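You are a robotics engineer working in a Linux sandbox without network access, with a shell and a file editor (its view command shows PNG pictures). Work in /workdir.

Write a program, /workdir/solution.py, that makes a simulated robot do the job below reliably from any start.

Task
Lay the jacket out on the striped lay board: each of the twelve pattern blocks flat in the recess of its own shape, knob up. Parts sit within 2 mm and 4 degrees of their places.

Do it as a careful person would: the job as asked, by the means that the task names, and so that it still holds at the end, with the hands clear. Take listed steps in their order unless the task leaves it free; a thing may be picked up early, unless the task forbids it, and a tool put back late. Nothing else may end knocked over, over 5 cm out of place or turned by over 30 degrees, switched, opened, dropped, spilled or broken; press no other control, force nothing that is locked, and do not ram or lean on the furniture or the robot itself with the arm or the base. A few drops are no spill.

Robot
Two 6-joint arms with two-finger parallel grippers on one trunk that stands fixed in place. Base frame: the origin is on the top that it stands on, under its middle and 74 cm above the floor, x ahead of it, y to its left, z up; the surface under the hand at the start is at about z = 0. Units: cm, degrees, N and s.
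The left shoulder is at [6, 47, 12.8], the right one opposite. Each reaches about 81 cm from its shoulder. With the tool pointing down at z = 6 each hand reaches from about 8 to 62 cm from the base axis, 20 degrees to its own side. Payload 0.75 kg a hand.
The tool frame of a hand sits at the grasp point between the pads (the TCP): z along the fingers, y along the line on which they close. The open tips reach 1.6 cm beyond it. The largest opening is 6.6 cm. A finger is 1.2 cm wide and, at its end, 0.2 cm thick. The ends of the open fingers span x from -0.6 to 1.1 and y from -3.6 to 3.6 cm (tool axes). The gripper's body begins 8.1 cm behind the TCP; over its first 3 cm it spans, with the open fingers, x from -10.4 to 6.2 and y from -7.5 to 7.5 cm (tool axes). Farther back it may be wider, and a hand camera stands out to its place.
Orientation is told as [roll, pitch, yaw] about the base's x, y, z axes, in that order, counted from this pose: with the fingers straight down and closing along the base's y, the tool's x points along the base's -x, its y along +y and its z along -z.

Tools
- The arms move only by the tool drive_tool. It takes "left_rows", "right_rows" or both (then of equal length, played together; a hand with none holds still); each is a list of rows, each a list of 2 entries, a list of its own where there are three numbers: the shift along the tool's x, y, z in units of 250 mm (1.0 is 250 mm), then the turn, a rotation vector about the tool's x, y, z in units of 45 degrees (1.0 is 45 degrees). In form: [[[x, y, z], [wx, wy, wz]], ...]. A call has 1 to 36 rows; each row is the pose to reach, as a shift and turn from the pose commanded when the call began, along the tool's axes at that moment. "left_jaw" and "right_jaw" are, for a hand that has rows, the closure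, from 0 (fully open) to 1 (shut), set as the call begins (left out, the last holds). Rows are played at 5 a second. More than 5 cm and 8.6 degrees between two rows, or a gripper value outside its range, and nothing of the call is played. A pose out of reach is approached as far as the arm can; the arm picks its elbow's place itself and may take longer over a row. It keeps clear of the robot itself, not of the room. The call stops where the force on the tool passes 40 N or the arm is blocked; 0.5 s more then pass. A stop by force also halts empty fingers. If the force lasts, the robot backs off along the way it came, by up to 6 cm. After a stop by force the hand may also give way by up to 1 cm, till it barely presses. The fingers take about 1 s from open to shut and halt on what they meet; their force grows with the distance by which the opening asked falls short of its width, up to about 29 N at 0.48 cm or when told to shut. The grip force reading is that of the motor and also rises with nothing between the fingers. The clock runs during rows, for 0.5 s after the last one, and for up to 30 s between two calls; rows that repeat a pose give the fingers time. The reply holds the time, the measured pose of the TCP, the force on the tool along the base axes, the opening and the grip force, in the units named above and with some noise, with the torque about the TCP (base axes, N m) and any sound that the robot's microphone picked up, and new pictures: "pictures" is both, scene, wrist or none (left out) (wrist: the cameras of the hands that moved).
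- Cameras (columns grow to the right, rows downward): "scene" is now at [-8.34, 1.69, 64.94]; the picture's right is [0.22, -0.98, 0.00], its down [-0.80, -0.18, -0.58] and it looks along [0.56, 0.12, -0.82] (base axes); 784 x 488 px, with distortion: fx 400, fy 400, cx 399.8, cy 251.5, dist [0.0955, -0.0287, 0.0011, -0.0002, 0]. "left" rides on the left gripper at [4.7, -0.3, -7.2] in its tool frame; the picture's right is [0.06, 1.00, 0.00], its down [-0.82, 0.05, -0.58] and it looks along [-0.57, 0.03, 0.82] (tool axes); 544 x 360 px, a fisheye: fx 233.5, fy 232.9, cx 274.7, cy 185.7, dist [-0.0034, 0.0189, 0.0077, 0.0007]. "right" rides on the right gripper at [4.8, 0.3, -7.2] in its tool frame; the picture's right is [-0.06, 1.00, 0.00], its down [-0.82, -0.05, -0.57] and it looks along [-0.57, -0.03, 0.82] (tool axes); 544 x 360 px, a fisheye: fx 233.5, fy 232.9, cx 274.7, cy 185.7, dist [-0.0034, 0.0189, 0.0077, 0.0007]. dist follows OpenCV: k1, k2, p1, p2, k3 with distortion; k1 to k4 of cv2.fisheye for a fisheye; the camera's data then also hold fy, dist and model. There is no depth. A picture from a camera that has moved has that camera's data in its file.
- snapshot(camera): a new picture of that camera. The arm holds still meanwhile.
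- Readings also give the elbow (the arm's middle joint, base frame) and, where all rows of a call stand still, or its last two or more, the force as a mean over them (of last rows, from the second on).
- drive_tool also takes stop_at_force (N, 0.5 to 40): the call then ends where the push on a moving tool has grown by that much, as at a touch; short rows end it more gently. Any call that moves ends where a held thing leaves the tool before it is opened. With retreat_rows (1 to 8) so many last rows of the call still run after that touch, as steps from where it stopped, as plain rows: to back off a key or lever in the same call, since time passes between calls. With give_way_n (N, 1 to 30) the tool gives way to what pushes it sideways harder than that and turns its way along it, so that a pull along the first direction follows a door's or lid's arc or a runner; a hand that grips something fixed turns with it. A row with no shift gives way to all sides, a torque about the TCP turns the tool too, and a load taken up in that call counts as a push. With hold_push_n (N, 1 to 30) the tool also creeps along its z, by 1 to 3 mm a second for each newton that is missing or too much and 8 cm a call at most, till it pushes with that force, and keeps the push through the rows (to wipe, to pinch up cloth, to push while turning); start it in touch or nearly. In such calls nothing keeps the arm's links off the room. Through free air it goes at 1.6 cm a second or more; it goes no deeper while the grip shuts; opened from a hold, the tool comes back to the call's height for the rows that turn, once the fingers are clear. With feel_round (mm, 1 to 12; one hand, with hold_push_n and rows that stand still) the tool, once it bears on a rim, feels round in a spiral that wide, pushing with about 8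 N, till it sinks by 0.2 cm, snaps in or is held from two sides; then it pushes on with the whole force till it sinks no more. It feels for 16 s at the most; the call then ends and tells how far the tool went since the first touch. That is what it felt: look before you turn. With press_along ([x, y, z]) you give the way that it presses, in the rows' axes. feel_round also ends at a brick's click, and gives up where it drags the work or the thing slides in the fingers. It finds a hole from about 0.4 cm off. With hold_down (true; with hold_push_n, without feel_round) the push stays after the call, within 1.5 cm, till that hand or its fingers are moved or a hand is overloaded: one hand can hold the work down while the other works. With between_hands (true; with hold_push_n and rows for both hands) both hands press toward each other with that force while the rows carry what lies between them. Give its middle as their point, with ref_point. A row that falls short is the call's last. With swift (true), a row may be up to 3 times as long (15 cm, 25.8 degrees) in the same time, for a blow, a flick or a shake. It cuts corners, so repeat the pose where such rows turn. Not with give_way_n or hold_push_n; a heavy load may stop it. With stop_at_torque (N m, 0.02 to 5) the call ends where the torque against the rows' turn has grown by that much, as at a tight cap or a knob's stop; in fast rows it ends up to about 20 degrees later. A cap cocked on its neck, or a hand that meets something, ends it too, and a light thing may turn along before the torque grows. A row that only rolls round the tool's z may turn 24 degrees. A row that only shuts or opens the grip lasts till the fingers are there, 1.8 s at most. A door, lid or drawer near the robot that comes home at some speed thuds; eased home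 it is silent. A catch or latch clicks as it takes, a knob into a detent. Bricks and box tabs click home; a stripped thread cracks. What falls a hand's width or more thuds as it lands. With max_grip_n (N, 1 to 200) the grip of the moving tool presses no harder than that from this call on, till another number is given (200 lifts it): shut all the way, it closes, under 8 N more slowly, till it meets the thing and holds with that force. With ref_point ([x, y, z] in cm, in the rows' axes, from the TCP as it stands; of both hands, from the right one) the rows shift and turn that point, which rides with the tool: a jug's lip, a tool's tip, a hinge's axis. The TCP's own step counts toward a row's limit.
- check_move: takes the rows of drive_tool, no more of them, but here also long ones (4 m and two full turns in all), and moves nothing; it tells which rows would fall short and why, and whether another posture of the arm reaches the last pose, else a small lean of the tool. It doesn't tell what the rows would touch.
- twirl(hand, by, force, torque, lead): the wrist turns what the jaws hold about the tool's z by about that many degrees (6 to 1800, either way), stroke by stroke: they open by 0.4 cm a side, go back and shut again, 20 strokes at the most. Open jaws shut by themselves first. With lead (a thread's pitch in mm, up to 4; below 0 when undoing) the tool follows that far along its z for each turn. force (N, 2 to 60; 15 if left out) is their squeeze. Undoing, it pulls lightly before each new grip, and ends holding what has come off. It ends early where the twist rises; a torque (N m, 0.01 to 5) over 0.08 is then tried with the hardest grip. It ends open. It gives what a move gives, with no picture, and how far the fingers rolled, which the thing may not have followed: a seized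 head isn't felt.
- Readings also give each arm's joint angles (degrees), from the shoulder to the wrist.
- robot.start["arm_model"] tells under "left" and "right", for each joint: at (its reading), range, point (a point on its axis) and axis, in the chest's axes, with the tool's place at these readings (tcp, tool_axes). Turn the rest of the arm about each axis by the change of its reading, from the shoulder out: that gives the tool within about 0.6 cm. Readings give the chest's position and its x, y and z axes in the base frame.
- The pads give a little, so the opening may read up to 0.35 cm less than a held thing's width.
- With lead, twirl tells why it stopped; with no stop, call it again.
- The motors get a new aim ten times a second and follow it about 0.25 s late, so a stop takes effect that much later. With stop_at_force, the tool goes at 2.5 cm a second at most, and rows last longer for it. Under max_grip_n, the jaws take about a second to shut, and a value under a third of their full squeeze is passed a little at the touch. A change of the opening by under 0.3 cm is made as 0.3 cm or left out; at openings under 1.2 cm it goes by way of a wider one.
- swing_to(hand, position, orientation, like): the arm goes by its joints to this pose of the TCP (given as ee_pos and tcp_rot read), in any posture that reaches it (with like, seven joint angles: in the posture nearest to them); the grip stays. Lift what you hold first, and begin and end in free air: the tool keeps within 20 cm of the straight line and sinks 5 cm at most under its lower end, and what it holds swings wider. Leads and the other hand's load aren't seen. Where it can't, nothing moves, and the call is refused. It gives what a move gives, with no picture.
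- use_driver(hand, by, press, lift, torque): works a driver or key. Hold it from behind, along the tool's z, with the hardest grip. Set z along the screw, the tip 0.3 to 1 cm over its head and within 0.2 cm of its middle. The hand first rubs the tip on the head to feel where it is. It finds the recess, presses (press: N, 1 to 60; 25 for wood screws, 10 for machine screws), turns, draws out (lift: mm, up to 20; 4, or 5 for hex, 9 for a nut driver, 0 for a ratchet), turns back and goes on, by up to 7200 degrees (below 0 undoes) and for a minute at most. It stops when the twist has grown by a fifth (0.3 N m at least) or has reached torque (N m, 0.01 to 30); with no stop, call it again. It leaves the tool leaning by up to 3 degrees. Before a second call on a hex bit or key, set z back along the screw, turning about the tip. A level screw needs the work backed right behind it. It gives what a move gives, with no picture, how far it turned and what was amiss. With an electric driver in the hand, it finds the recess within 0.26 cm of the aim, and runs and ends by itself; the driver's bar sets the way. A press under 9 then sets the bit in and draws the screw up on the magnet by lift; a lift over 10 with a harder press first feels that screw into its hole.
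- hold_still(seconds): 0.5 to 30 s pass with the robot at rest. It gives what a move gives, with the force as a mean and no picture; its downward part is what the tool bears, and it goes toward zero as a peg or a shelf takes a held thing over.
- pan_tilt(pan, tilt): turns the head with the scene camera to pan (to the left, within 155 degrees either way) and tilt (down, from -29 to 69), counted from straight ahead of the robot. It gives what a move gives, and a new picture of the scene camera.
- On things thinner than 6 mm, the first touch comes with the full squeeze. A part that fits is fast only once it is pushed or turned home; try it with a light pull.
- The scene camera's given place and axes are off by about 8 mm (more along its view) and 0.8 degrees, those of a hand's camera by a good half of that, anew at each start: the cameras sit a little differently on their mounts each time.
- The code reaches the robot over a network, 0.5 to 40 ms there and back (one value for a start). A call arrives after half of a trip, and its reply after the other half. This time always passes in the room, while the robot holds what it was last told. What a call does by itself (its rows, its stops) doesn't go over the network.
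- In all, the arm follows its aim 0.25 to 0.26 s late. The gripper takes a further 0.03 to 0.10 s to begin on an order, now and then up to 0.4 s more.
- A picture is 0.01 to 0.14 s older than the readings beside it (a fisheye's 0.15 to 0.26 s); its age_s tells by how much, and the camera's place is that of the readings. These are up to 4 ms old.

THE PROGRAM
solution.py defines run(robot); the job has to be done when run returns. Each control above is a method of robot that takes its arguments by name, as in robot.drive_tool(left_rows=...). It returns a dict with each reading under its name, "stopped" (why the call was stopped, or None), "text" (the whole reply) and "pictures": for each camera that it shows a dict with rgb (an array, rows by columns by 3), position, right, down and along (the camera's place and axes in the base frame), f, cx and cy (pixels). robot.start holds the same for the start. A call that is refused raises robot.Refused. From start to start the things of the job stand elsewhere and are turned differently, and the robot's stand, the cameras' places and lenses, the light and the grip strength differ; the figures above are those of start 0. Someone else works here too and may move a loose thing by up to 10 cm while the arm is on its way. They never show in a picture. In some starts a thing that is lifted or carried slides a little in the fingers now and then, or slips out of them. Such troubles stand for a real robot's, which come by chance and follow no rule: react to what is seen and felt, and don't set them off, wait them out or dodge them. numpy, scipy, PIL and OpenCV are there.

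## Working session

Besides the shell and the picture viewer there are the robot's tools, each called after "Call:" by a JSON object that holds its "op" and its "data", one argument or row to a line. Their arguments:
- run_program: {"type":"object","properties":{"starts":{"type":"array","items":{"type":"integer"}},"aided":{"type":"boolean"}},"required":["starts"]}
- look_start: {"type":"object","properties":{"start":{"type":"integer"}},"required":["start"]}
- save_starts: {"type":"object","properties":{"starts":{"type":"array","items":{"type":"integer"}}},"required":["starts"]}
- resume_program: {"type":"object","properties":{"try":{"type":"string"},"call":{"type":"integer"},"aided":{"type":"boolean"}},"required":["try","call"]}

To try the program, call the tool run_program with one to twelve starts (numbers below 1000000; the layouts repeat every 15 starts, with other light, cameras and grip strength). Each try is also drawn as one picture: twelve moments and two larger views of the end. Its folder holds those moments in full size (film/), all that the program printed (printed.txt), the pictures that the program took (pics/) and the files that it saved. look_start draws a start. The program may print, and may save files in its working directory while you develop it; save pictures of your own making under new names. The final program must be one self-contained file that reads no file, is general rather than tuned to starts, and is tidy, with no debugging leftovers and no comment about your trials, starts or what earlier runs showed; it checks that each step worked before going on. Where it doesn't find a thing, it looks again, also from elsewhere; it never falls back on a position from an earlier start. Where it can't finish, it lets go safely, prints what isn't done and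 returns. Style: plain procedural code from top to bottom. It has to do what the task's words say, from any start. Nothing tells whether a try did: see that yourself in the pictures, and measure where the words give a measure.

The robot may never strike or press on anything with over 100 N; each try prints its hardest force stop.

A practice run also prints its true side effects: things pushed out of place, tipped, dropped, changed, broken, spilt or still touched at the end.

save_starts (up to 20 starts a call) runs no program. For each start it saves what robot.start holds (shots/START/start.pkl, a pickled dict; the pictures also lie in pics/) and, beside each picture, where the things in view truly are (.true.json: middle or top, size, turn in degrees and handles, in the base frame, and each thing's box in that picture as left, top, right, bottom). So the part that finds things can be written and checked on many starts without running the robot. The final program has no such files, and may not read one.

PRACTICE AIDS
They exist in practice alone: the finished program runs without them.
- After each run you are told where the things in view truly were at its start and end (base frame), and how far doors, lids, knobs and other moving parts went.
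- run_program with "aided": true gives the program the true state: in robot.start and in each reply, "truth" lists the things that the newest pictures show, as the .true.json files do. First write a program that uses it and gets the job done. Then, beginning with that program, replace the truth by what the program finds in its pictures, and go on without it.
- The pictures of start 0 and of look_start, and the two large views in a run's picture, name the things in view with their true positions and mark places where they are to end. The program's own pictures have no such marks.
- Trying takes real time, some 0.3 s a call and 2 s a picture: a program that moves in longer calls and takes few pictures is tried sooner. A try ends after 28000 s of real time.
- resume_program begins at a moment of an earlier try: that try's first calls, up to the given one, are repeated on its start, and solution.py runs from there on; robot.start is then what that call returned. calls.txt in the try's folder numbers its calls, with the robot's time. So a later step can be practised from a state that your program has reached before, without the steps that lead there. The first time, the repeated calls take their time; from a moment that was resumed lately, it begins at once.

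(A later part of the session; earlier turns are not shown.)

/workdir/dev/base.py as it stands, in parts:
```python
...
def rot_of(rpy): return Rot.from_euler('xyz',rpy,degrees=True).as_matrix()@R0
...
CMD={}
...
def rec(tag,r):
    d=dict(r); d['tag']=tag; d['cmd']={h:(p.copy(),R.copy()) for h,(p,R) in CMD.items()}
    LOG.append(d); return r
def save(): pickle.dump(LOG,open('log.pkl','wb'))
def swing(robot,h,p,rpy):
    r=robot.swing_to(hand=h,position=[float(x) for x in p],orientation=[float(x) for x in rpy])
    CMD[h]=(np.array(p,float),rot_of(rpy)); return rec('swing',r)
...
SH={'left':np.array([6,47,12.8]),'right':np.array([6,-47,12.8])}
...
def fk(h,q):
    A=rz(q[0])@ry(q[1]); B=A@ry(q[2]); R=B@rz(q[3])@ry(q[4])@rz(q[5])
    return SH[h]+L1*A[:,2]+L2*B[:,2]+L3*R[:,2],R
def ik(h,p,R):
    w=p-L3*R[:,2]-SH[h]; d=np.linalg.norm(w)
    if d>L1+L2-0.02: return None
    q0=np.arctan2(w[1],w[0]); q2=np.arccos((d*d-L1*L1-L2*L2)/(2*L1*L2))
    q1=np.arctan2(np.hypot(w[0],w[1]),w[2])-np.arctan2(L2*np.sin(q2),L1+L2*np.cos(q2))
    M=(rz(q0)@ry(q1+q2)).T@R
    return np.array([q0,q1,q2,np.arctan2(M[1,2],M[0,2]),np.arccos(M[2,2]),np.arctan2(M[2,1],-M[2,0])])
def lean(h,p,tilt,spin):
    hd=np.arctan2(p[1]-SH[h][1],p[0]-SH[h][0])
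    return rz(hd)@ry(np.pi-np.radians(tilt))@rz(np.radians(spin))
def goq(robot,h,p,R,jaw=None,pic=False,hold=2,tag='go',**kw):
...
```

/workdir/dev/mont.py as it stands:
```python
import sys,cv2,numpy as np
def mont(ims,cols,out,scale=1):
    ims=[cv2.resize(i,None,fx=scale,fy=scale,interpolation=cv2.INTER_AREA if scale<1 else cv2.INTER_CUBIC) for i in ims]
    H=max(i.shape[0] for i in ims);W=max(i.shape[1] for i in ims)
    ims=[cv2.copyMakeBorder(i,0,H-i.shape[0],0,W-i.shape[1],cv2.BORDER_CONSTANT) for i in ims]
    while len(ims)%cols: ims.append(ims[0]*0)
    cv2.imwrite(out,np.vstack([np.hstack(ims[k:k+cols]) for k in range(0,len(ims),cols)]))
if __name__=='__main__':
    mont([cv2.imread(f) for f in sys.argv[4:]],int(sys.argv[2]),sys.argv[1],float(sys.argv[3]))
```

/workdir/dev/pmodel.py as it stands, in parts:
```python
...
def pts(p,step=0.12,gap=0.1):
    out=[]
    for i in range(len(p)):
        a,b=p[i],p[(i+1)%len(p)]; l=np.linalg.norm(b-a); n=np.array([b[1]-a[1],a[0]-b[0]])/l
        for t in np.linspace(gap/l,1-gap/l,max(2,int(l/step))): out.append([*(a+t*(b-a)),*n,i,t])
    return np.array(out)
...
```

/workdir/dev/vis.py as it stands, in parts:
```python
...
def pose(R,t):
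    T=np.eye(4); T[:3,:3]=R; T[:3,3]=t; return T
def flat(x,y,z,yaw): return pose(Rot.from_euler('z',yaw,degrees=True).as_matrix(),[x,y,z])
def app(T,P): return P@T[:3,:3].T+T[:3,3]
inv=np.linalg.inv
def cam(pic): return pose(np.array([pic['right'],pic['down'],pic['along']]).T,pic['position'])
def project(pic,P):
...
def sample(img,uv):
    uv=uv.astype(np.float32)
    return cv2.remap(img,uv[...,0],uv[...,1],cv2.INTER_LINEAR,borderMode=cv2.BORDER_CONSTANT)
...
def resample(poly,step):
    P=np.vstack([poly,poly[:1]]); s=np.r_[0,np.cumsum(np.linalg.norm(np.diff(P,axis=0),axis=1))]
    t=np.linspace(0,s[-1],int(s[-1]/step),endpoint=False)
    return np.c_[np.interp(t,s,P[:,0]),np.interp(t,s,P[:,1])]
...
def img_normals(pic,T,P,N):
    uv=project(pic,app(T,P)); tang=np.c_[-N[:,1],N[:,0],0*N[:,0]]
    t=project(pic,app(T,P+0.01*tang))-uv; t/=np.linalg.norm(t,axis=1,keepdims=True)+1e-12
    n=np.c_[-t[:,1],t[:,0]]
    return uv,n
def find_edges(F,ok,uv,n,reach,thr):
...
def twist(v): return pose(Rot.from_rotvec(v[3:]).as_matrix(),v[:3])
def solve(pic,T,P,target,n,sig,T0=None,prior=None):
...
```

View /workdir/v/a.png

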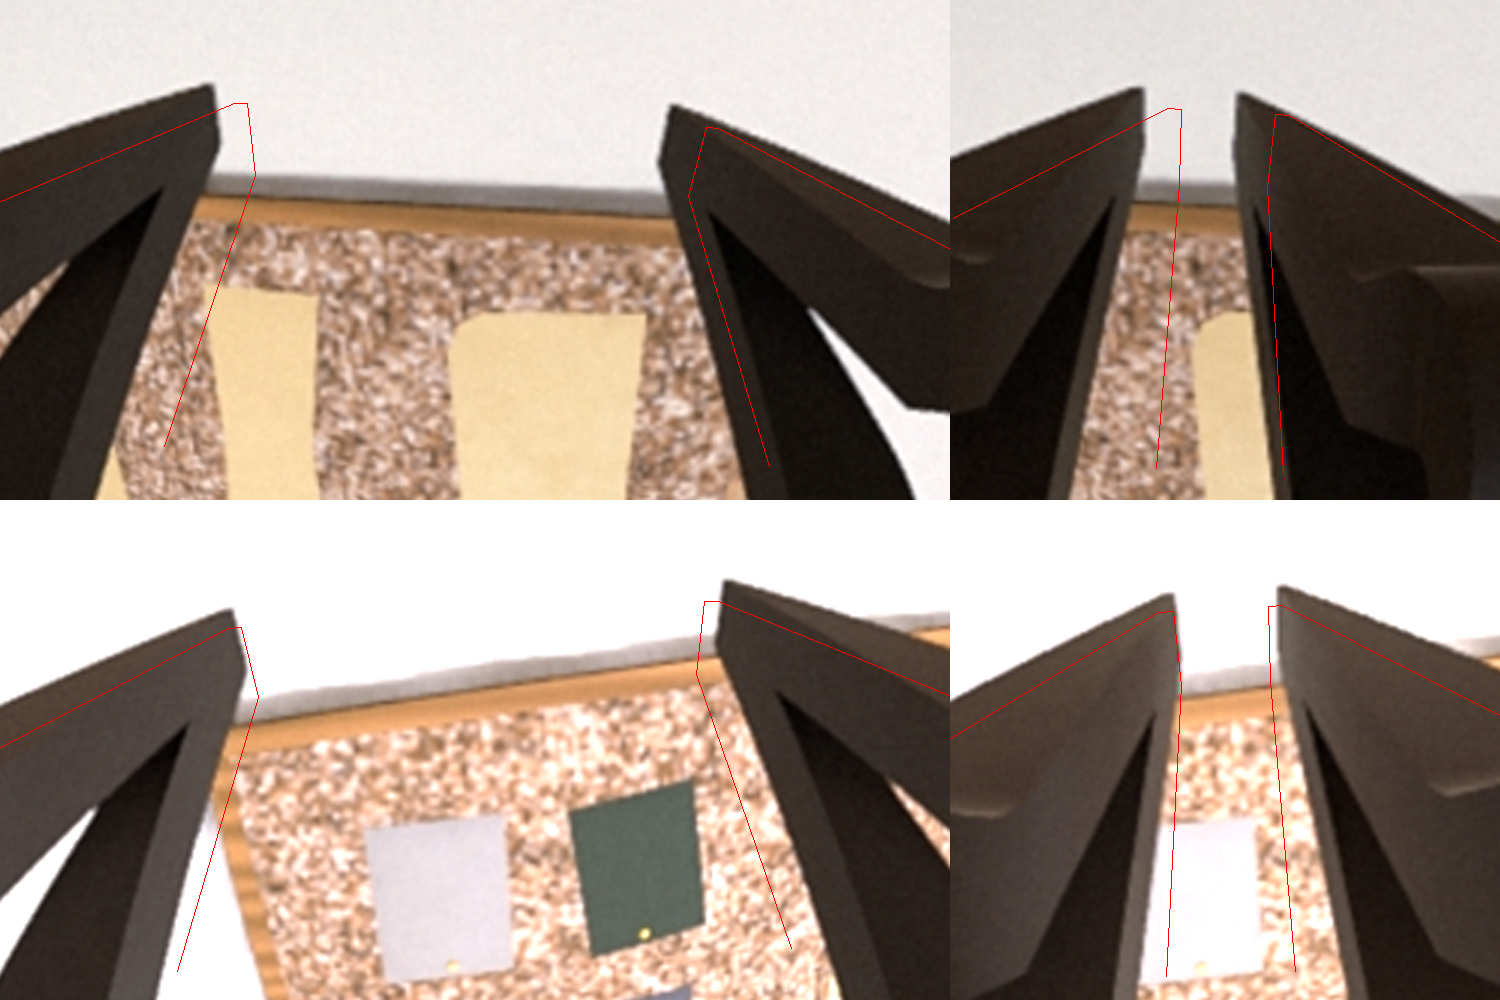

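```bash
cd /workdir; cat > dev/fmodel.py <<'EOF'
import sys,json,warnings; sys.path.insert(0,'/workdir/dev'); warnings.simplefilter('ignore')
from base import *
from vis import *
from mont import mont
from scipy.optimize import least_squares
np.set_printoptions(precision=2,suppress=True,linewidth=220)
L=pickle.load(open('/workdir/runs/004_start0/log.pkl','rb'))
def tool(d,h): return pose(rot_of(d[h+'_tcp_rot']),d[h+'_ee_pos'])
M={h:pose(Rot.from_matrix(np.array(r).T).as_matrix(),p) for h,p,r in (('left',[4.76,-.31,-7.15],[[0.061, 0.9981, -0.0006], [-0.8172, 0.0496, -0.5743], [-0.5731, 0.0355, 0.8187]]),('right',[4.72,.29,-7.17],[[-0.0587, 0.9983, -0.0008], [-0.8169, -0.0485, -0.5748], [-0.5738, -0.0331, 0.8183]]))}
V=[]
for i in range(15):
    s=pickle.load(open(f'/workdir/shots/{i}/start.pkl','rb'))
    for h in ('left','right'): V.append(dict(k=2*i+(h=='right'),h=h,pic=s['pictures'][h],w=s[h+'_grip_width']/2))
for h in ('left','right'):
    for d in [d for d in L if d['tag']=='finger'+h][0:4]: V.append(dict(k=int(h=='right'),h=h,pic=d['pictures'][h],w=d[h+'_grip_width']/2))
for v in V:
    v['F']=-cv2.GaussianBlur(np.log(v['pic']['rgb'].astype(np.float32).max(2)+25),(0,0),0.7); v['ok']=np.ones(v['F'].shape,np.float32)
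def outline(m,w):
    P=[];Tn=[]
    for s in (1,-1):
        Q=(np.array([(m[0],m[1],-2),(m[2],m[8]+m[9],m[3]),(m[2],m[8],m[3]),(m[4],m[8],m[5]),(m[6],m[7],-3)])+[0,w,0])*[1,s,1]
        for a,b,lo,hi,n in ((0,1,.25,.93,24),(2,3,.25,.8,8),(3,4,.08,.9,24)):
            t=np.linspace(lo,hi,n)[:,None]; P.append(Q[a]+t*(Q[b]-Q[a])); Tn.append(np.tile((Q[b]-Q[a])*s,(n,1)))
    return np.vstack(P),np.vstack(Tn)
def proj(v,m,c):
    T=inv(pose(Rot.from_rotvec(c[3:]).as_matrix()@M[v['h']][:3,:3],M[v['h']][:3,3]+c[:3])); P,Tn=outline(m,v['w'])
    uv=project(v['pic'],app(T,P)); t=project(v['pic'],app(T,P+0.01*Tn))-uv; t/=np.linalg.norm(t,axis=1,keepdims=True)
    return uv,np.c_[-t[:,1],t[:,0]]
m=np.array([1.25,2,.7,1.6,-.4,1.6,-1.2,0.1,0,0.05]); C=np.zeros((30,6))
for v in V[:30]:
    best=[]
    for dz in (-.6,-.3,0,.3,.6):
        uv,n=proj(v,m,np.array([0,0,dz,0,0,0.]))
        for dx in np.arange(-1.2,1.21,.12):
            for dy in np.arange(-1.2,1.21,.12):
                T=inv(pose(M[v['h']][:3,:3],M[v['h']][:3,3]+[dx,dy,dz])); u=project(v['pic'],app(T,outline(m,v['w'])[0][::2]))
                best.append((np.minimum(sample(v['F'],(u-3*n[::2])[None])-sample(v['F'],(u+3*n[::2])[None]),0.6).mean(),dx,dy,dz))
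    C[v['k'],:3]=max(best)[1:]
for reach in (6,5,4,3,2,2):
    for v in V:
        uv,n=proj(v,m,C[v['k']]); off,ok=find_edges(v['F'],v['ok'],uv,n,reach,0.2); v['t']=uv+off[:,None]*n; v['n']=n; v['o']=ok
    def res(x):
        mm,CC=x[:10],x[10:].reshape(30,6)
        r=[(np.sum((v['t']-proj(v,mm,CC[v['k']])[0])*v['n'],1))[v['o']] for v in V]
        return np.concatenate([np.arcsinh(np.concatenate(r)/.3)*.7,(CC/[.3,.3,.3,.006,.006,.006]).ravel(),[(mm[9]-.05)/.03]])
    from scipy.sparse import lil_matrix
    n0=sum(v['o'].sum() for v in V); Sp=lil_matrix((n0+181,190),dtype=int); Sp[:,:10]=1; k=0
    for v in V: Sp[k:k+v['o'].sum(),10+6*v['k']:16+6*v['k']]=1; k+=v['o'].sum()
    for j in range(180): Sp[n0+j,10+j]=1
    s=least_squares(res,np.r_[m,C.ravel()],jac_sparsity=Sp,x_scale='jac',max_nfev=15); m,C=s.x[:10],s.x[10:].reshape(30,6)
    print(reach,m,np.median(np.abs(s.fun[:n0]))*.3/.7,n0)
print(C[:,:3].T,np.degrees(C[:,3:]).T,C.std(0),sep='\n')
print([v['o'].sum() for v in V])
pickle.dump((m,C,M),open('/workdir/dev/fm.pkl','wb'))
EOF
time python3 dev/fmodel.py
```

```text
6 [ 1.57  1.83  0.84  1.72 -0.15  1.71 -1.69  0.4  -0.    0.11] 0.10871967317231929 4088
5 [ 1.57  1.79  0.85  1.68 -0.15  1.68 -1.85  0.47  0.    0.11] 0.10479105456829708 4084
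4 [ 1.57  1.79  0.85  1.68 -0.15  1.67 -1.86  0.48  0.    0.1 ] 0.10130605551688332 4061
3 [ 1.57  1.79  0.85  1.68 -0.15  1.67 -1.85  0.48  0.    0.1 ] 0.09687927942863904 4031
2 [ 1.57  1.79  0.85  1.68 -0.15  1.67 -1.86  0.48  0.    0.1 ] 0.09591791305638311 4006
2 [ 1.57  1.79  0.85  1.68 -0.15  1.67 -1.86  0.48  0.    0.1 ] 0.09431733430551686 4002
[[-0.01 -0.26  0.05  0.21 -0.5  -0.29 -0.24  0.1  -0.38  0.58 -0.04 -0.14  0.91  0.24  0.81 -0.14 -0.36  0.57 -0.03  0.46  0.16 -0.37 -0.23  0.34 -0.3  -0.62 -0.27 -0.39 -0.13  0.31]
 [ 0.45 -0.08  0.13 -0.47  0.35  0.3   0.05 -0.44  0.17  0.03  0.4  -0.35 -0.22 -0.26  0.21  0.31  0.26  0.08 -0.28 -0.05  0.12  0.39  0.31 -0.28 -0.2  -0.52  0.03  0.38 -0.12 -0.36]
 [-0.16  0.51  0.08  0.22 -0.19  0.37 -0.09 -0.07 -0.22 -0.03  0.08  0.25 -0.58 -0.2  -0.4  -0.31  0.41 -0.08 -0.22 -0.86 -0.01 -0.43  0.05  0.29  0.04  1.14  0.52  0.27 -0.01 -0.37]]
[[-0.63 -0.08  0.03  0.02 -0.55 -0.17 -0.28 -0.34 -0.08  0.11 -0.41  0.2  -0.69  0.42 -0.39  0.3  -0.08 -0.03  0.01  0.23  0.08  0.42 -0.25 -0.03 -0.22 -0.05  0.1   0.35 -0.56  0.49]
 [ 0.3   0.11  0.52 -0.37 -0.09 -0.13 -0.18  0.11 -0.27 -0.21  0.02 -0.17  0.06 -0.18  0.1   0.14 -0.12  0.09  0.29  0.16  0.03  0.05 -0.2  -0.22  0.07 -0.2   0.17 -0.27  0.07  0.34]
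 [ 0.05  0.2  -0.32  0.2   0.24  0.16 -0.25  0.32 -0.11  0.18  0.01 -0.07 -0.21 -0.2  -0.06 -0.09 -0.02  0.31 -0.17 -0.3  -0.05  0.04  0.21  0.56  0.01 -0.05  0.01  0.02 -0.37 -0.05]]
[0.38 0.29 0.38 0.01 0.   0.  ]
[np.int64(103), np.int64(98), np.int64(104), np.int64(109), np.int64(93), np.int64(94), np.int64(106), np.int64(105), np.int64(105), np.int64(101), np.int64(97), np.int64(100), np.int64(108), np.int64(104), np.int64(99), np.int64(112), np.int64(89), np.int64(100), np.int64(110), np.int64(109), np.int64(103), np.int64(101), np.int64(111), np.int64(112), np.int64(109), np.int64(108), np.int64(109), np.int64(111), np.int64(99), np.int64(109), np.int64(112), np.int64(112), np.int64(112), np.int64(110), np.int64(112), np.int64(112), np.int64(102), np.int64(112)]
real	0m21.895s
user	0m21.782s
sys	0m0.219s
```

```bash
cd /workdir; cat > dev/kmodel.py <<'EOF'
import sys,json,warnings; sys.path.insert(0,'/workdir/dev'); warnings.simplefilter('ignore')
from base import *
from vis import *
from mont import mont
from pmodel import pts,refit
from scipy.optimize import least_squares
np.set_printoptions(precision=2,suppress=True,linewidth=220)
SHP,REC,DEPTH=pickle.load(open('/workdir/dev/pm.pkl','rb'))
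polys,_,_,VV,OK=pickle.load(open('/workdir/dev/bm.pkl','rb'))
L=pickle.load(open('/workdir/runs/004_start0/log.pkl','rb')); TH=L[0]['truth']
def offset(p,c):
    t=np.roll(p,-1,0)-p; t/=np.linalg.norm(t,axis=1,keepdims=True); n=np.c_[t[:,1],-t[:,0]]; m=np.roll(n,1,0)
    return p+c*(n+m)/(1+np.sum(n*m,1))[:,None]
def centroid(p):
    q=np.roll(p,-1,0); c=p[:,0]*q[:,1]-p[:,1]*q[:,0]; return ((p+q)*c[:,None]).sum(0)/3/c.sum()
BL={k:offset(p,-0.067) for k,p in SHP.items()}
def paint(rgb,green):
    f=cv2.GaussianBlur(rgb.astype(np.float32),(0,0),0.7)+8; R,G,B=f[...,0],f[...,1],f[...,2]
    if green: return np.clip(np.log(G/R)/0.2,0,1)*np.clip((G-50)/30,0,1)
    return np.clip((np.log(G/R)+0.24)/0.1,0,1)*np.clip((0.1-np.log(G/R))/0.05,0,1)*np.clip((np.log(G/B)-0.1)/0.07,0,1)*np.clip((G-90)/30,0,1)
V=[]
for d in L:
    if not d['tag'].startswith('block'): continue
    _,h,i=d['tag'].split(); i=int(i); t=dict(TH[i]); pic=d['pictures'][h]; k=t['name'].split()[0]; green=i in (2,4,6,10)
    if i==4: t['centre']=[24.9,31.8,1.4]; t['yaw']=94
    Pm=paint(pic['rgb'],green); ok=OK[h].astype(np.float32); G=cv2.GaussianBlur(pic['rgb'][...,1].astype(np.float32),(0,0),0.6)
    best=None; Pb=cv2.GaussianBlur(Pm,(0,0),3)
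    for m in (1,-1):
      for fl in (0,180):
        S=pts(BL[k],0.15); P=np.c_[S[:,:2]*[m,1],0*S[:,0]]; N=np.c_[S[:,2:4]*[m,1],0*S[:,0]]
        c=[]
        for dx in np.arange(-2,2.1,.4):
            for dy in np.arange(-2,2.1,.4):
                T=inv(cam(pic))@flat(t['centre'][0]+dx,t['centre'][1]+dy,.8,t['yaw']+fl)
                c.append(((sample(Pb,project(pic,app(T,(P-.4*N)[::4]))[None])-sample(Pb,project(pic,app(T,(P+.4*N)[::4]))[None])).mean(),T))
        T=T0=max(c,key=lambda a:a[0])[1]
        for reach in (10,8,6,4,3,3,2,2):
            uv,n=img_normals(pic,T,P,N); n*=np.sign(np.sum((project(pic,app(T,P+.01*N))-uv)*n,1))[:,None]
            off,o=find_edges(Pm,ok,uv,n,reach,.3) if reach>3 else find_edges(G,ok,uv,n,reach,10)
            T,r=solve(pic,T,P[o],(uv+off[:,None]*n)[o],n[o],max(.4,reach/5),T0,np.array([1,1,1,100,100,100.]))
        sc=np.sum(np.abs(r)<.5)/len(P)
        if best is None or sc>best[0]: best=(sc,m,fl,T,np.median(np.abs(r)) if len(r) else 9,P,N,S)
    sc,m,fl,T,med,P,N,S=best; W=cam(pic)@T
    print(i,k,'green' if green else '',m,fl,'%.2f %.2f'%(sc,med),W[:3,3],end=' | ' if len(V)%2==0 else '\n')
    V.append(dict(k=k,m=m,T=T,pic=pic,G=G,ok=ok,sc=sc,h=h,i=i,d=d))
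pickle.dump(V,open('/workdir/dev/km.pkl','wb'))
for k in BL:
    E=[];SS=[]
    for v in V:
        if v['k']!=k or v['sc']<.5: continue
        S=pts(BL[k],0.15); m=v['m']; P=np.c_[S[:,:2]*[m,1],0*S[:,0]]; N=np.c_[S[:,2:4]*[m,1],0*S[:,0]]; pic,T=v['pic'],v['T']
        uv,n=img_normals(pic,T,P,N); g=np.sum((project(pic,app(T,P+.01*N))-uv)*n,1)/.01
        off,o=find_edges(v['G'],v['ok'],uv,n,2,10); E.append((off/g)[o]); SS.append(S[o])
    E=np.concatenate(E); SS=np.vstack(SS)
    print('\n',k,'size',BL[k].max(0)-BL[k].min(0),'centroid',centroid(BL[k]),'edge mm',np.array([np.median(E[SS[:,4]==j])*10 for j in range(len(BL[k]))]),end='')
EOF
python3 dev/kmodel.py
```

```text
2 backpart green 1 180 0.90 0.08 [52.11 20.08  0.55] | 2 backpart green 1 180 0.69 0.08 [51.74 20.87  0.54]
2 backpart green 1 180 0.76 0.11 [52.78 20.5   0.58] | 2 backpart green 1 180 0.69 0.09 [52.09 20.33  0.69]
4 forepart green 1 0 0.00 9.00 [24.1 32.6  0.8] | 4 forepart green -1 180 0.03 0.15 [24.5  30.09  0.99]
4 forepart green 1 0 0.00 9.00 [24.9 29.8  0.8] | 4 forepart green -1 180 0.70 0.08 [23.95 31.17  0.73]
5 sleeve  1 180 1.00 0.06 [37.1  31.07  0.37] | 5 sleeve  1 180 0.91 0.07 [36.76 31.87  0.46]
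5 sleeve  1 180 0.87 0.05 [37.91 31.55  0.54] | 5 sleeve  1 180 0.88 0.12 [37.24 31.31  0.56]
7 collar  1 0 0.96 0.08 [58.74 36.66  0.47] | 7 collar  -1 0 0.93 0.14 [58.09 37.26  0.51]
7 collar  1 0 0.89 0.11 [59.28 37.22  0.54] | 7 collar  1 0 0.74 0.11 [58.67 36.83  0.6 ]
8 belt  1 180 0.81 0.09 [54.19  6.68  0.83] | 8 belt  1 0 0.93 0.07 [53.88  7.42  0.62]
8 belt  1 180 1.00 0.06 [54.92  6.9   1.04] | 8 belt  1 0 0.88 0.08 [54.13  6.81  0.81]
9 undersleeve  -1 180 0.72 0.07 [65.16 22.86  0.79] | 9 undersleeve  -1 180 0.99 0.09 [64.66 23.46  0.52]
9 undersleeve  -1 180 0.99 0.07 [65.78 23.26  1.02] | 9 undersleeve  -1 180 1.00 0.06 [65.08 22.93  0.82]
12 pocket  1 0 0.00 9.00 [67.7 14.   0.8] | 12 pocket  -1 0 0.88 0.07 [69.64 15.29  0.93]
1 forepart  1 0 0.89 0.05 [ 29.56 -28.96   1.17] | 1 forepart  1 0 0.82 0.07 [ 29.28 -28.62   1.01]
1 forepart  1 0 0.76 0.07 [ 29.72 -28.91   1.19] | 1 forepart  1 0 0.65 0.08 [ 29.17 -28.7    1.15]
3 backpart  -1 0 0.91 0.08 [ 43.7  -31.88   1.16] | 3 backpart  -1 0 0.83 0.08 [ 43.5  -31.45   1.  ]
3 backpart  -1 0 0.73 0.10 [ 43.82 -31.87   1.14] | 3 backpart  -1 0 0.67 0.10 [ 43.37 -31.5    1.17]
6 undersleeve green 1 0 0.92 0.06 [ 62.41 -36.7    1.14] | 6 undersleeve green 1 0 0.99 0.14 [ 62.57 -36.38   1.06]
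6 undersleeve green 1 0 1.00 0.09 [ 62.72 -36.86   1.2 ] | 6 undersleeve green 1 0 0.96 0.12 [ 62.34 -36.36   1.23]
10 sleeve green -1 0 0.49 0.08 [ 64.8  -18.24   0.8 ] | 10 sleeve green -1 0 1.00 0.06 [ 64.9  -17.97   0.93]
10 sleeve green -1 0 0.99 0.09 [ 65.12 -18.37   1.05] | 10 sleeve green -1 0 0.97 0.12 [ 64.85 -18.     0.94]
11 pocket  1 180 1.00 0.07 [ 53.11 -13.99   0.97] | 11 pocket  1 180 1.00 0.06 [ 53.19 -13.73   0.96]
11 pocket  1 180 1.00 0.08 [ 53.51 -14.08   1.06] | 11 pocket  1 180 0.89 0.08 [ 53.   -13.74   1.07]

 forepart size [15.5  6.2] centroid [-0.88 -0.09] edge mm [ 0.05  0.    0.   -0.01  0.18 -0.01 -0.12 -0.06  0.04 -0.1   0.01 -0.05 -0.04 -0.02  0.03 -0.    0.01]
 backpart size [15.49  4.6 ] centroid [ 0.17 -0.19] edge mm [-0.    0.03  0.02 -0.04  0.02 -0.   -0.01 -0.01  0.02 -0.02 -0.06 -0.01  0.01]
 sleeve size [12.59  4.59] centroid [-0.21 -0.13] edge mm [-0.02  0.05  0.05 -0.06 -0.02  0.01 -0.01  0.01 -0.   -0.01  0.05]
 undersleeve size [10.79  2.99] centroid [-0.1  -0.06] edge mm [-0.02  0.02  0.08  0.01 -0.1  -0.    0.01  0.01]
 collar size [9.19 2.6 ] centroid [-0.01  0.05] edge mm [ 0.05 -0.11  0.05  0.1  -0.03  0.01 -0.02  0.02  0.   -0.03]
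 belt size [7.99 2.01] centroid [-0.02 -0.01] edge mm [-0.04  0.01 -0.02 -0.02  0.01  0.02]
 pocket size [4.21 3.59] centroid [-0.06 -0.01] edge mm [ 0.01  0.02 -0.04  0.01 -0.11  0.06  0.   -0.  ]
```

```bash
cd /workdir; cat > dev/knob.py <<'EOF'
import sys,json,warnings; sys.path.insert(0,'/workdir/dev'); warnings.simplefilter('ignore')
from base import *
from vis import *
from mont import mont
from scipy.optimize import least_squares
np.set_printoptions(precision=2,suppress=True,linewidth=220)
SHP,REC,DEPTH=pickle.load(open('/workdir/dev/pm.pkl','rb')); V=[v for v in pickle.load(open('/workdir/dev/km.pkl','rb')) if v['sc']>.6]
def offset(p,c):
    t=np.roll(p,-1,0)-p; t/=np.linalg.norm(t,axis=1,keepdims=True); n=np.c_[t[:,1],-t[:,0]]; m=np.roll(n,1,0)
    return p+c*(n+m)/(1+np.sum(n*m,1))[:,None]
def centroid(p):
    q=np.roll(p,-1,0); c=p[:,0]*q[:,1]-p[:,1]*q[:,0]; return ((p+q)*c[:,None]).sum(0)/3/c.sum()
BL={k:offset(p,-0.067) for k,p in SHP.items()}; K=list(BL)
a=np.linspace(0,2*np.pi,36,endpoint=False); N=np.c_[np.cos(a),np.sin(a),0*a]
def sil(v,x):
    j=K.index(v['k']); c=(centroid(BL[v['k']])+x[3+2*j:5+2*j])*[v['m'],1]; e=inv(v['T'])[:3,3]
    far=(N[:,:2]@(e[:2]-c))<x[0]
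    return np.c_[c+N[:,:2]*np.where(far,x[2],x[0])[:,None],far*x[1]]
x=np.r_[.65,1.9,.65,np.zeros(14)]
for reach in (8,5,3,2):
    for v in V:
        P=sil(v,x); uv,n=img_normals(v['pic'],v['T'],P,N); off,o=find_edges(-v['G'],v['ok'],uv,n,reach,25); v['t'],v['n'],v['o']=uv+off[:,None]*n,n,o
    f=lambda x:np.concatenate([np.sum((v['t']-project(v['pic'],app(v['T'],sil(v,x))))*v['n'],1)[v['o']] for v in V])
    s=least_squares(f,x,loss='cauchy',f_scale=.5); x=s.x; print(x,np.median(np.abs(s.fun)))
ims=[]
for v in V:
    if (v['i'],)==(2,) or v['i'] in (11,3):
        pic,T=v['pic'],v['T']; u=project(pic,app(T,sil(v,x))); c=u.mean(0).astype(int)
        if c[1]<40: continue
        im=cv2.resize(np.clip(pic['rgb'][c[1]-40:c[1]+40,c[0]-40:c[0]+40,::-1]*1.3,0,255).astype(np.uint8),None,fx=4,fy=4,interpolation=cv2.INTER_CUBIC)
        for q in (u-c+40.5)*4: cv2.circle(im,tuple(int(z) for z in q),1,(0,0,255),-1)
        B=BL[v['k']]*[v['m'],1]; B=resample(B,.3)
        for z,col in ((-.6,(255,0,0)),(-.9,(0,255,255))):
            for q in (project(pic,app(T,np.c_[B,0*B[:,0]+z]))-c+40.5)*4: cv2.circle(im,tuple(int(z) for z in q),1,col,-1)
        ims.append(im)
mont(ims[:10],5,'/workdir/v/a.png')
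EOF
python3 dev/knob.py
```

```text
[ 0.59  1.75  0.59 -0.01 -0.    0.01 -0.01 -0.03  0.01  0.02  0.01 -0.   -0.02 -0.02 -0.01  0.   -0.  ] 0.19985347662118316
[ 0.59  1.75  0.6  -0.01 -0.    0.01 -0.01 -0.03  0.01  0.02  0.01 -0.   -0.02 -0.02 -0.01  0.   -0.  ] 0.20116700774295995
[ 0.59  1.74  0.6  -0.01 -0.    0.01 -0.01 -0.03  0.01  0.02  0.01 -0.   -0.02 -0.02 -0.01  0.   -0.  ] 0.19692504793105806
[ 0.59  1.74  0.6  -0.01 -0.    0.01 -0.01 -0.03  0.01  0.02  0.01 -0.   -0.02 -0.02 -0.01  0.   -0.  ] 0.19449061863285844
```

View /workdir/v/a.png

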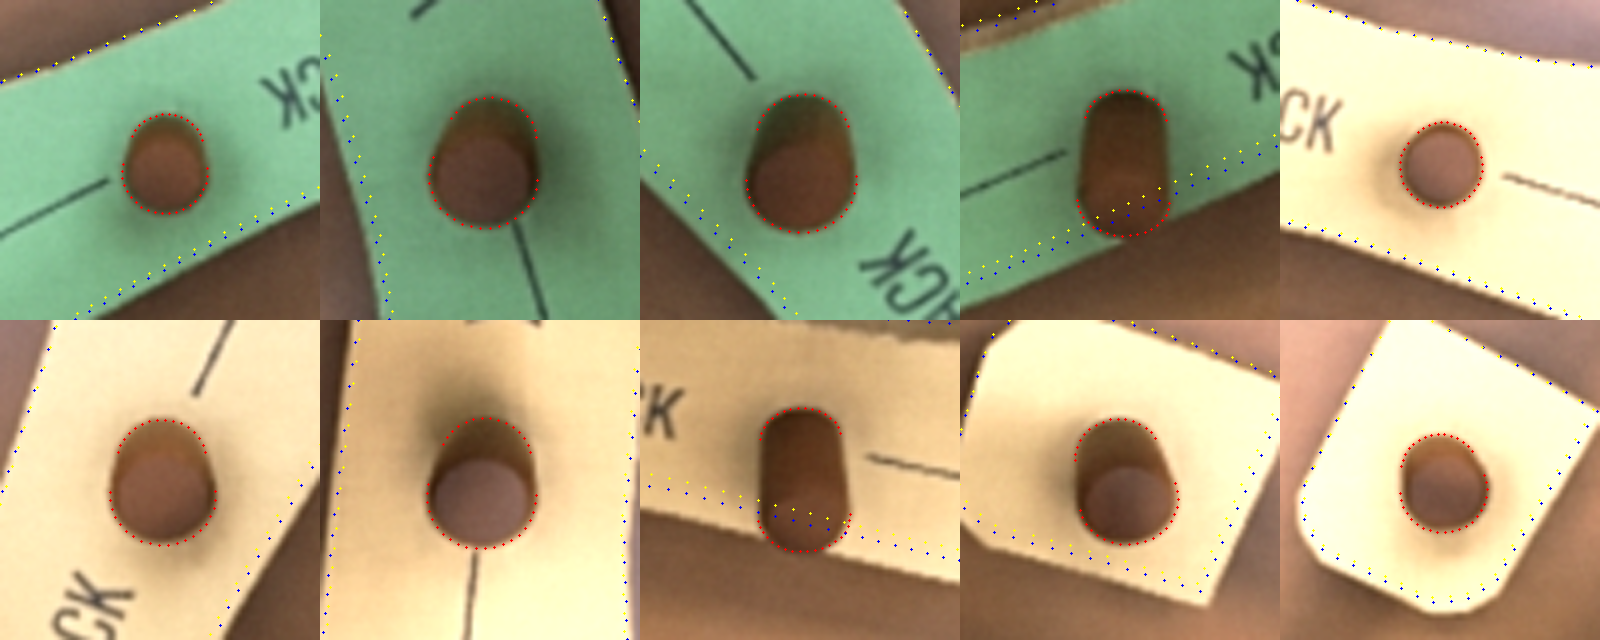

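```bash
cd /workdir; cat > dev/cal.py <<'EOF'
import sys,json,warnings; sys.path.insert(0,'/workdir/dev'); warnings.simplefilter('ignore')
from base import *
from vis import *
from scipy.optimize import least_squares
np.set_printoptions(precision=2,suppress=True,linewidth=220)
polys,_,_,VV,OK=pickle.load(open('/workdir/dev/bm.pkl','rb')); m,C,M=pickle.load(open('/workdir/dev/fm.pkl','rb'))
def log(T): return np.r_[T[:3,3],Rot.from_matrix(T[:3,:3]).as_rotvec(degrees=True)]
for h in ('left','right'):
    D=[]
    for hh,d,T in VV:
        if hh!=h: continue
        Tt=cam(d['pictures'][h])@inv(M[h]); q=ik(h,Tt[:3,3],Rot.from_matrix(Tt[:3,:3]).as_matrix())
        if q is None or q[2]<.3: continue
        D.append((q,flat(27,2.1,2.3,-93)@inv(T),d))
    for name,use in (('offsets',[]),('offsets+sag',[0,1,2])):
        def f(x,raw=False):
            r=[]
            for q,Ct,d in D:
                g=np.zeros(6); u=np.zeros(3); u[use]=1
                p,R=fk(h,q); g[1]=x[15]*u[0]*np.hypot(*(p-SH[h])[:2])/50; g[2]=x[16]*u[1]*np.sin(q[1]+q[2]); g[4]=x[17]*u[2]*np.sin(q[1]+q[2]+q[4])
                p,R=fk(h,q+np.radians(x[:6]+g)); Cp=pose(R,p)@M[h]@twist(np.r_[x[6:9],np.radians(x[9:12])])
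                Cw=flat(x[12],x[13],0,x[14])@Ct
                r.append(np.r_[(Cw[:3,3]-Cp[:3,3])*10,Rot.from_matrix(Cw[:3,:3]@Cp[:3,:3].T).as_rotvec(degrees=True)])
            if raw: return np.array(r)
            return np.r_[(np.array(r)/[.3,.3,.3,.1,.1,.1]).ravel(),x/np.r_[[2]*6,[.4]*3,[.5]*3,.1,.1,.3,2,2,2]]
        s=least_squares(f,np.zeros(18)); print(h,name,s.x,'\n   rms mm/deg',f(s.x,True).std(0),len(D))
    print('mount from fingers',M[h][:3,:3].T@C[int(h=='right'),:3],np.degrees(M[h][:3,:3].T@C[int(h=='right'),3:]))
    if h=='left':
        r=f(s.x,True)
        for k,(q,Ct,d) in enumerate(D[:21]):
            print(r[k],'slack',np.degrees(q-ik(h,*d['cmd'][h])))
EOF
python3 dev/cal.py
```

```text
left offsets [-0.17  0.42 -0.29  1.9   1.27 -0.1   0.44  0.18 -0.19  0.36  0.42  0.22 -0.01  0.15  0.19  0.    0.    0.  ] 
   rms mm/deg [0.42 0.29 0.4  0.07 0.09 0.05] 41
left offsets+sag [-0.16  0.45 -0.83  1.9   1.26 -0.1   0.44  0.18 -0.19  0.35  0.42  0.22 -0.01  0.16  0.19 -0.06  0.59  0.05] 
   rms mm/deg [0.4  0.29 0.4  0.07 0.09 0.05] 41
mount from fingers [ 0.45  0.12 -0.1 ] [0.26 0.5  0.41]
[ 0.16 -0.2   0.06  0.11 -0.04  0.09] slack [ 0.23  0.38  0.89 -0.2   0.24  0.29]
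[-0.2  -0.09  0.28 -0.01 -0.01  0.03] slack [-0.12  0.45  0.89 -0.15  0.11 -0.18]
[-0.3  -0.11  0.26 -0.08 -0.03 -0.01] slack [-0.    0.42  0.86 -0.09  0.19 -0.21]
[-0.64 -0.57  0.62  0.05 -0.19  0.03] slack [-0.08  0.62  0.79 -0.08  0.17 -0.28]
[ 0.24  0.04 -0.14  0.05  0.   -0.  ] slack [ 0.06  0.64  1.08 -0.15 -0.1   0.21]
[ 0.13  0.01 -0.09 -0.01 -0.03 -0.02] slack [-0.16  0.56  0.9  -0.15  0.12 -0.33]
[-0.11 -0.06  0.13 -0.03 -0.05 -0.04] slack [-0.14  0.7   0.69 -0.11  0.25 -0.32]
[-0.5  -0.06  0.5  -0.11 -0.08 -0.06] slack [-0.13  0.84  0.66 -0.09  0.24 -0.24]
[ 0.08  0.18 -0.22  0.04 -0.12  0.12] slack [ 0.12  1.89 -0.16 -0.18  0.24  0.07]
[-0.54 -0.37  0.46 -0.01 -0.21  0.08] slack [-0.17  0.63  0.9  -0.12 -0.18 -0.29]
[ 0.15  0.28 -0.57 -0.02 -0.05  0.05] slack [ 0.09  0.54  1.08 -0.13 -0.18  0.27]
[-0.58  0.04 -0.17 -0.1  -0.18 -0.  ] slack [-0.09  0.54  0.93 -0.09 -0.05 -0.29]
[-0.68 -0.23  0.5  -0.01 -0.19 -0.  ] slack [-0.31  2.01 -0.18  0.03  0.33 -0.21]
[-0.44  0.12 -0.29 -0.01 -0.16  0.04] slack [ 0.22  1.93 -0.31 -0.02  0.43  0.36]
[-0.27  0.23 -0.44  0.06 -0.15  0.03] slack [ 0.31  1.9  -0.37 -0.1   0.39  0.49]
[-0.51  0.5  -0.16 -0.08 -0.16  0.02] slack [-0.24  0.78  0.63  0.01  0.22 -0.28]
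[ 0.25  0.39 -0.85  0.01 -0.07  0.01] slack [ 0.13  2.27 -0.52 -0.07  0.52  0.35]
[-0.48 -0.1   0.05 -0.04 -0.1   0.01] slack [-0.17  1.86 -0.02 -0.06  0.05  0.54]
[ 0.2   0.02 -0.62  0.12 -0.06  0.08] slack [ 0.41  1.55  0.07 -0.09  0.04  0.35]
[-0.58 -0.25  0.17 -0.02 -0.22  0.05] slack [-0.12  0.52  0.79 -0.01  0.09 -0.29]
[-0.09  0.23 -0.36  0.01 -0.08  0.05] slack [-0.    0.62  0.95  0.   -0.03  0.07]
right offsets [-0.69 -0.11 -0.18  2.67  0.23  0.74 -0.06  0.03  0.48  0.16  0.1   0.13 -0.05  0.27 -0.07  0.    0.    0.  ] 
   rms mm/deg [0.43 0.24 0.35 0.09 0.09 0.04] 21
right offsets+sag [-0.72 -0.02 -1.38  2.68  0.07  0.74 -0.06  0.06  0.44  0.16  0.1   0.13 -0.04  0.22 -0.1  -0.2   1.56  0.32] 
   rms mm/deg [0.37 0.2  0.35 0.11 0.1  0.04] 21
mount from fingers [-0.06 -0.08  0.57] [ 0.11 -0.06  0.21]
```

```bash
cd /workdir; cat dev/base.py > solution.py; cat >> solution.py <<'EOF'
def chk(robot,h,poses):
    p0,Ra=CMD[h]
    r=robot.check_move(**{h+'_rows':[[list(Ra.T@(np.array(pp)-p0)/25),list(Rot.from_matrix(Ra.T@RR).as_rotvec(degrees=True)/45)] for pp,RR in poses]})
    return r['text']
def run(robot):
    rec('start',robot.start)
    swing(robot,'right',[28,-50,28],[0,0,0]); swing(robot,'left',[28,50,28],[0,0,0])
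    first=robot.start['left_ee_pos'][0]==30.5
    for pan,tilt in ((0,58),(0,69),(35,60),(-35,60),(-80,45),(80,45))[:6 if first else 1]:
        rec('scene',robot.pan_tilt(pan=pan,tilt=tilt))
    h='left'
    if first:
      for spin in (0,45,90,135,170):
        for tilt,z in ((0,3),(0,10),(20,3)):
            p=np.array([6,22,10.]); goq(robot,h,p,lean(h,p,0,spin),hold=0)
            u=np.array([-6,-47,0])/47.4
            print('pole',spin,tilt,z,chk(robot,h,[(q,lean(h,q,tilt,spin)) for q in [-u*d+[0,0,z] for d in range(22,2,-1)]])[:230].split('(',1)[-1].split(';')[:2])
        for tilt,z in ((0,3),(0,10),(-15,3)):
            u=np.array([0,-1,0])
            print('base',spin,tilt,z,chk(robot,h,[(q,lean(h,q,tilt,spin)) for q in [SH[h]*[1,1,0]+u*d+[0,0,z] for d in range(25,5,-1)]])[:230].split('(',1)[-1].split(';')[:2])
      print(chk(robot,h,[([6,23,10],CMD[h][1])]))
    rng=np.random.default_rng(0)
    for h in ('left','right'):
        s=1 if h=='left' else -1
        for r_,tilt in ((22,0),(35,0),(46,0),(55,0),(62,22),(73,52)):
            hd=-s*np.radians(30); p=SH[h]*[1,1,0]+[r_*np.cos(hd),r_*np.sin(hd),12]; R=lean(h,p,tilt,0)
            goq(robot,h,p,R); q=ik(h,p,R)
            for sg in (1,1,-1,-1):
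                q=q+sg*np.radians([1,-1.5,1.5,1,1,1])*(1.5 if sg else 1)
                goq(robot,h,*fk(h,q),tag='fric'+h,hold=1)
        goq(robot,h,[28,s*50,28],rot_of([0,0,0]))
    save()
EOF
```

```text
(no output)
```

Call:
{"op": "run_program", "data": {
  "starts": [13,4,7]
}}

```text
start 13: the program ran to its end; ended at 118 s after 116 calls; force stops 0; side effects: none; picture: runs/005_start13/film.png
truly, at the start (base frame, cm): lay board middle [39.4, 1.4, 1.2], turned -157.0 degrees; forepart block middle [40.9, 36.8, 1.4], turned 108.0 degrees; backpart block middle [10.7, -28.9, 1.4], turned 83.0 degrees; backpart block middle [15.8, 32.3, 1.4], turned -90.0 degrees; forepart block middle [39.0, -30.8, 1.4], turned -155.0 degrees; sleeve block middle [25.7, -37.5, 1.4], turned 92.0 degrees; undersleeve block middle [3.3, 26.4, 1.4], turned 155.0 degrees; collar block middle [6.4, -9.6, 1.4], turned -101.0 degrees; belt block middle [-2.2, -15.4, 1.4], turned 59.0 degrees; undersleeve block middle [0.2, -31.6, 1.4], turned -18.0 degrees; sleeve block middle [28.3, 31.1, 1.4], turned 78.0 degrees; pocket block middle [-1.3, 10.8, 1.4], turned -130.0 degrees; pocket block middle [0.2, -23.5, 1.4], turned -83.0 degrees
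truly, at the end (base frame, cm): lay board middle [39.4, 1.4, 1.2], turned -157.0 degrees; forepart block middle [40.9, 36.8, 1.4], turned 108.0 degrees; backpart block middle [10.7, -28.9, 1.4], turned 83.0 degrees; backpart block middle [15.8, 32.3, 1.4], turned -90.0 degrees; forepart block middle [39.0, -30.8, 1.4], turned -155.0 degrees; sleeve block middle [25.7, -37.5, 1.4], turned 92.0 degrees; undersleeve block middle [3.3, 26.4, 1.4], turned 155.0 degrees; collar block middle [6.4, -9.6, 1.4], turned -101.0 degrees; sleeve block middle [28.3, 31.1, 1.4], turned 78.0 degrees
's body", ' short by 1.0 cm and 0.0 degrees']
base 0 -15 3 ["row 15: the arm would meet the robot's body", ' short by 1.2 cm and 0.0 degrees']
pole 45 0 3 ["row 15: the arm would meet the robot's body", ' short by 1.3 cm and 0.0 degrees']
pole 45 0 10 ["row 14: the arm would meet the robot's body", ' short by 0.8 cm and 0.0 degrees']
pole 45 20 3 ["row 16: the arm would meet the robot's body", ' short by 1.2 cm and 0.0 degrees']
base 45 0 3 ["row 9: the arm would meet the robot's body", ' short by 0.4 cm and 0.0 degrees']
base 45 0 10 ["row 12: the arm would meet the robot's body", ' short by 0.4 cm and 0.0 degrees']
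base 45 -15 3 ["row 11: the arm would meet the robot's body", ' short by 0.8 cm and 0.0 degrees']
pole 90 0 3 ["row 14: the arm would meet the robot's body", ' short by 1.2 cm and 0.0 degrees']
pole 90 0 10 ["row 15: the arm would meet the robot's body", ' short by 0.8 cm and 0.0 degrees']
pole 90 20 3 ["row 14: the arm would meet the robot's body", ' short by 0.4 cm and 0.0 degrees']
base 90 0 3 ["row 10: the arm would meet the robot's body", ' short by 1.1 cm and 0.0 degrees']
base 90 0 10 ["row 12: the arm would meet the robot's body", ' short by 0.6 cm and 0.0 degrees']
base 90 -15 3 ["row 11: the arm would meet the robot's body", ' short by 0.8 cm and 0.0 degrees']
pole 135 0 3 ["row 14: the arm would meet the robot's body", ' short by 0.4 cm and 0.0 degrees']
pole 135 0 10 ["row 16: the arm would meet the robot's body", ' short by 0.9 cm and 0.0 degrees']
pole 135 20 3 ["row 15: the arm would meet the robot's body", ' short by 0.5 cm and 0.0 degrees']
base 135 0 3 ["row 11: the arm would meet the robot's body", ' short by 0.9 cm and 0.0 degrees']
base 135 0 10 ["row 14: the arm would meet the robot's body", ' short by 0.7 cm and 0.0 degrees']
base 135 -15 3 ["row 13: the arm would meet the robot's body", ' short by 1.3 cm and 0.0 degrees']
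pole 170 0 3 ["row 16: the arm would meet the robot's body", ' short by 0.6 cm and 0.0 degrees']
pole 170 0 10 ["row 19: the arm would meet the robot's body", ' short by 0.8 cm and 0.0 degrees']
pole 170 20 3 ["row 18: the arm would meet the robot's body", ' short by 1.1 cm and 0.0 degrees']
base 170 0 3 ["row 13: the arm would meet the robot's body", ' short by 0.9 cm and 0.0 degrees']
base 170 0 10 ["row 16: the arm would meet the robot's body", ' short by 0.7 cm and 0.0 degrees']
base 170 -15 3 ["row 15: the arm would meet the robot's body", ' short by 0.9 cm and 0.0 degrees']
every row is in reach

start 4: the program ran to its end; ended at 84 s after 65 calls; force stops 0; side effects: none; picture: runs/005_start4/film.png
truly, at the start (base frame, cm): lay board middle [29.4, -6.2, 1.2], turned 90.0 degrees; forepart block middle [24.4, -41.3, 1.4], turned -105.0 degrees; backpart block middle [45.2, 23.6, 1.4], turned -86.0 degrees; backpart block middle [51.0, -34.2, 1.4], turned 97.0 degrees; forepart block middle [18.0, 28.2, 1.4], turned 155.0 degrees; sleeve block middle [33.5, 31.3, 1.4], turned -83.0 degrees; undersleeve block middle [65.2, -34.4, 1.4], turned -180.0 degrees; collar block middle [58.2, -4.8, 1.4], turned 134.0 degrees; belt block middle [59.2, -20.4, 1.4], turned 18.0 degrees; undersleeve block middle [50.5, 37.8, 1.4], turned 169.0 degrees; sleeve block middle [42.2, -40.8, 1.4], turned -91.0 degrees; pocket block middle [72.8, -8.8, 1.4], turned -160.0 degrees; pocket block middle [67.3, 17.8, 1.4], turned 148.0 degrees
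truly, at the end (base frame, cm): lay board middle [29.4, -6.2, 1.2], turned 90.0 degrees; forepart block middle [24.4, -41.3, 1.4], turned -105.0 degrees; backpart block middle [45.2, 23.6, 1.4], turned -86.0 degrees; backpart block middle [51.0, -34.2, 1.4], turned 97.0 degrees; forepart block middle [18.0, 28.2, 1.4], turned 155.0 degrees; sleeve block middle [33.5, 31.3, 1.4], turned -83.0 degrees; undersleeve block middle [65.2, -34.4, 1.4], turned -180.0 degrees; collar block middle [58.2, -4.8, 1.4], turned 134.0 degrees; belt block middle [59.2, -20.4, 1.4], turned 18.0 degrees; undersleeve block middle [50.5, 37.8, 1.4], turned 169.0 degrees; sleeve block middle [42.2, -40.8, 1.4], turned -91.0 degrees; pocket block middle [72.8, -8.8, 1.4], turned -160.0 degrees; pocket block middle [67.3, 17.8, 1.4], turned 148.0 degrees

start 7: the program ran to its end; ended at 84 s after 65 calls; force stops 0; side effects: none; picture: runs/005_start7/film.png
truly, at the start (base frame, cm): lay board middle [27.0, -5.0, 1.2], turned -90.0 degrees; forepart block middle [12.8, -33.4, 1.4], turned 178.0 degrees; backpart block middle [22.9, 37.0, 1.4], turned -56.0 degrees; backpart block middle [33.6, -35.7, 1.4], turned 91.0 degrees; forepart block middle [6.3, 23.6, 1.4], turned 8.0 degrees; sleeve block middle [39.2, 24.2, 1.4], turned 151.0 degrees; undersleeve block middle [54.3, -38.6, 1.4], turned -111.0 degrees; collar block middle [57.6, -15.4, 1.4], turned -32.0 degrees; belt block middle [46.5, -9.6, 1.4], turned 120.0 degrees; undersleeve block middle [61.8, 10.4, 1.4], turned -93.0 degrees; sleeve block middle [24.9, -34.4, 1.4], turned -94.0 degrees; pocket block middle [49.5, -27.0, 1.4], turned -78.0 degrees; pocket block middle [46.5, 8.5,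 1.4], turned 88.0 degrees
truly, at the end (base frame, cm): lay board middle [27.0, -5.0, 1.2], turned -90.0 degrees; forepart block middle [12.8, -33.4, 1.4], turned 178.0 degrees; backpart block middle [22.9, 37.0, 1.4], turned -56.0 degrees; backpart block middle [33.6, -35.7, 1.4], turned 91.0 degrees; forepart block middle [6.3, 23.6, 1.4], turned 8.0 degrees; sleeve block middle [39.2, 24.2, 1.4], turned 151.0 degrees; undersleeve block middle [54.3, -38.6, 1.4], turned -111.0 degrees; collar block middle [57.6, -15.4, 1.4], turned -32.0 degrees; belt block middle [46.5, -9.6, 1.4], turned 120.0 degrees; undersleeve block middle [61.8, 10.4, 1.4], turned -93.0 degrees; sleeve block middle [24.9, -34.4, 1.4], turned -94.0 degrees; pocket block middle [49.5, -27.0, 1.4], turned -78.0 degrees; pocket block middle [46.5, 8.5, 1.4], turned 88.0 degrees
```

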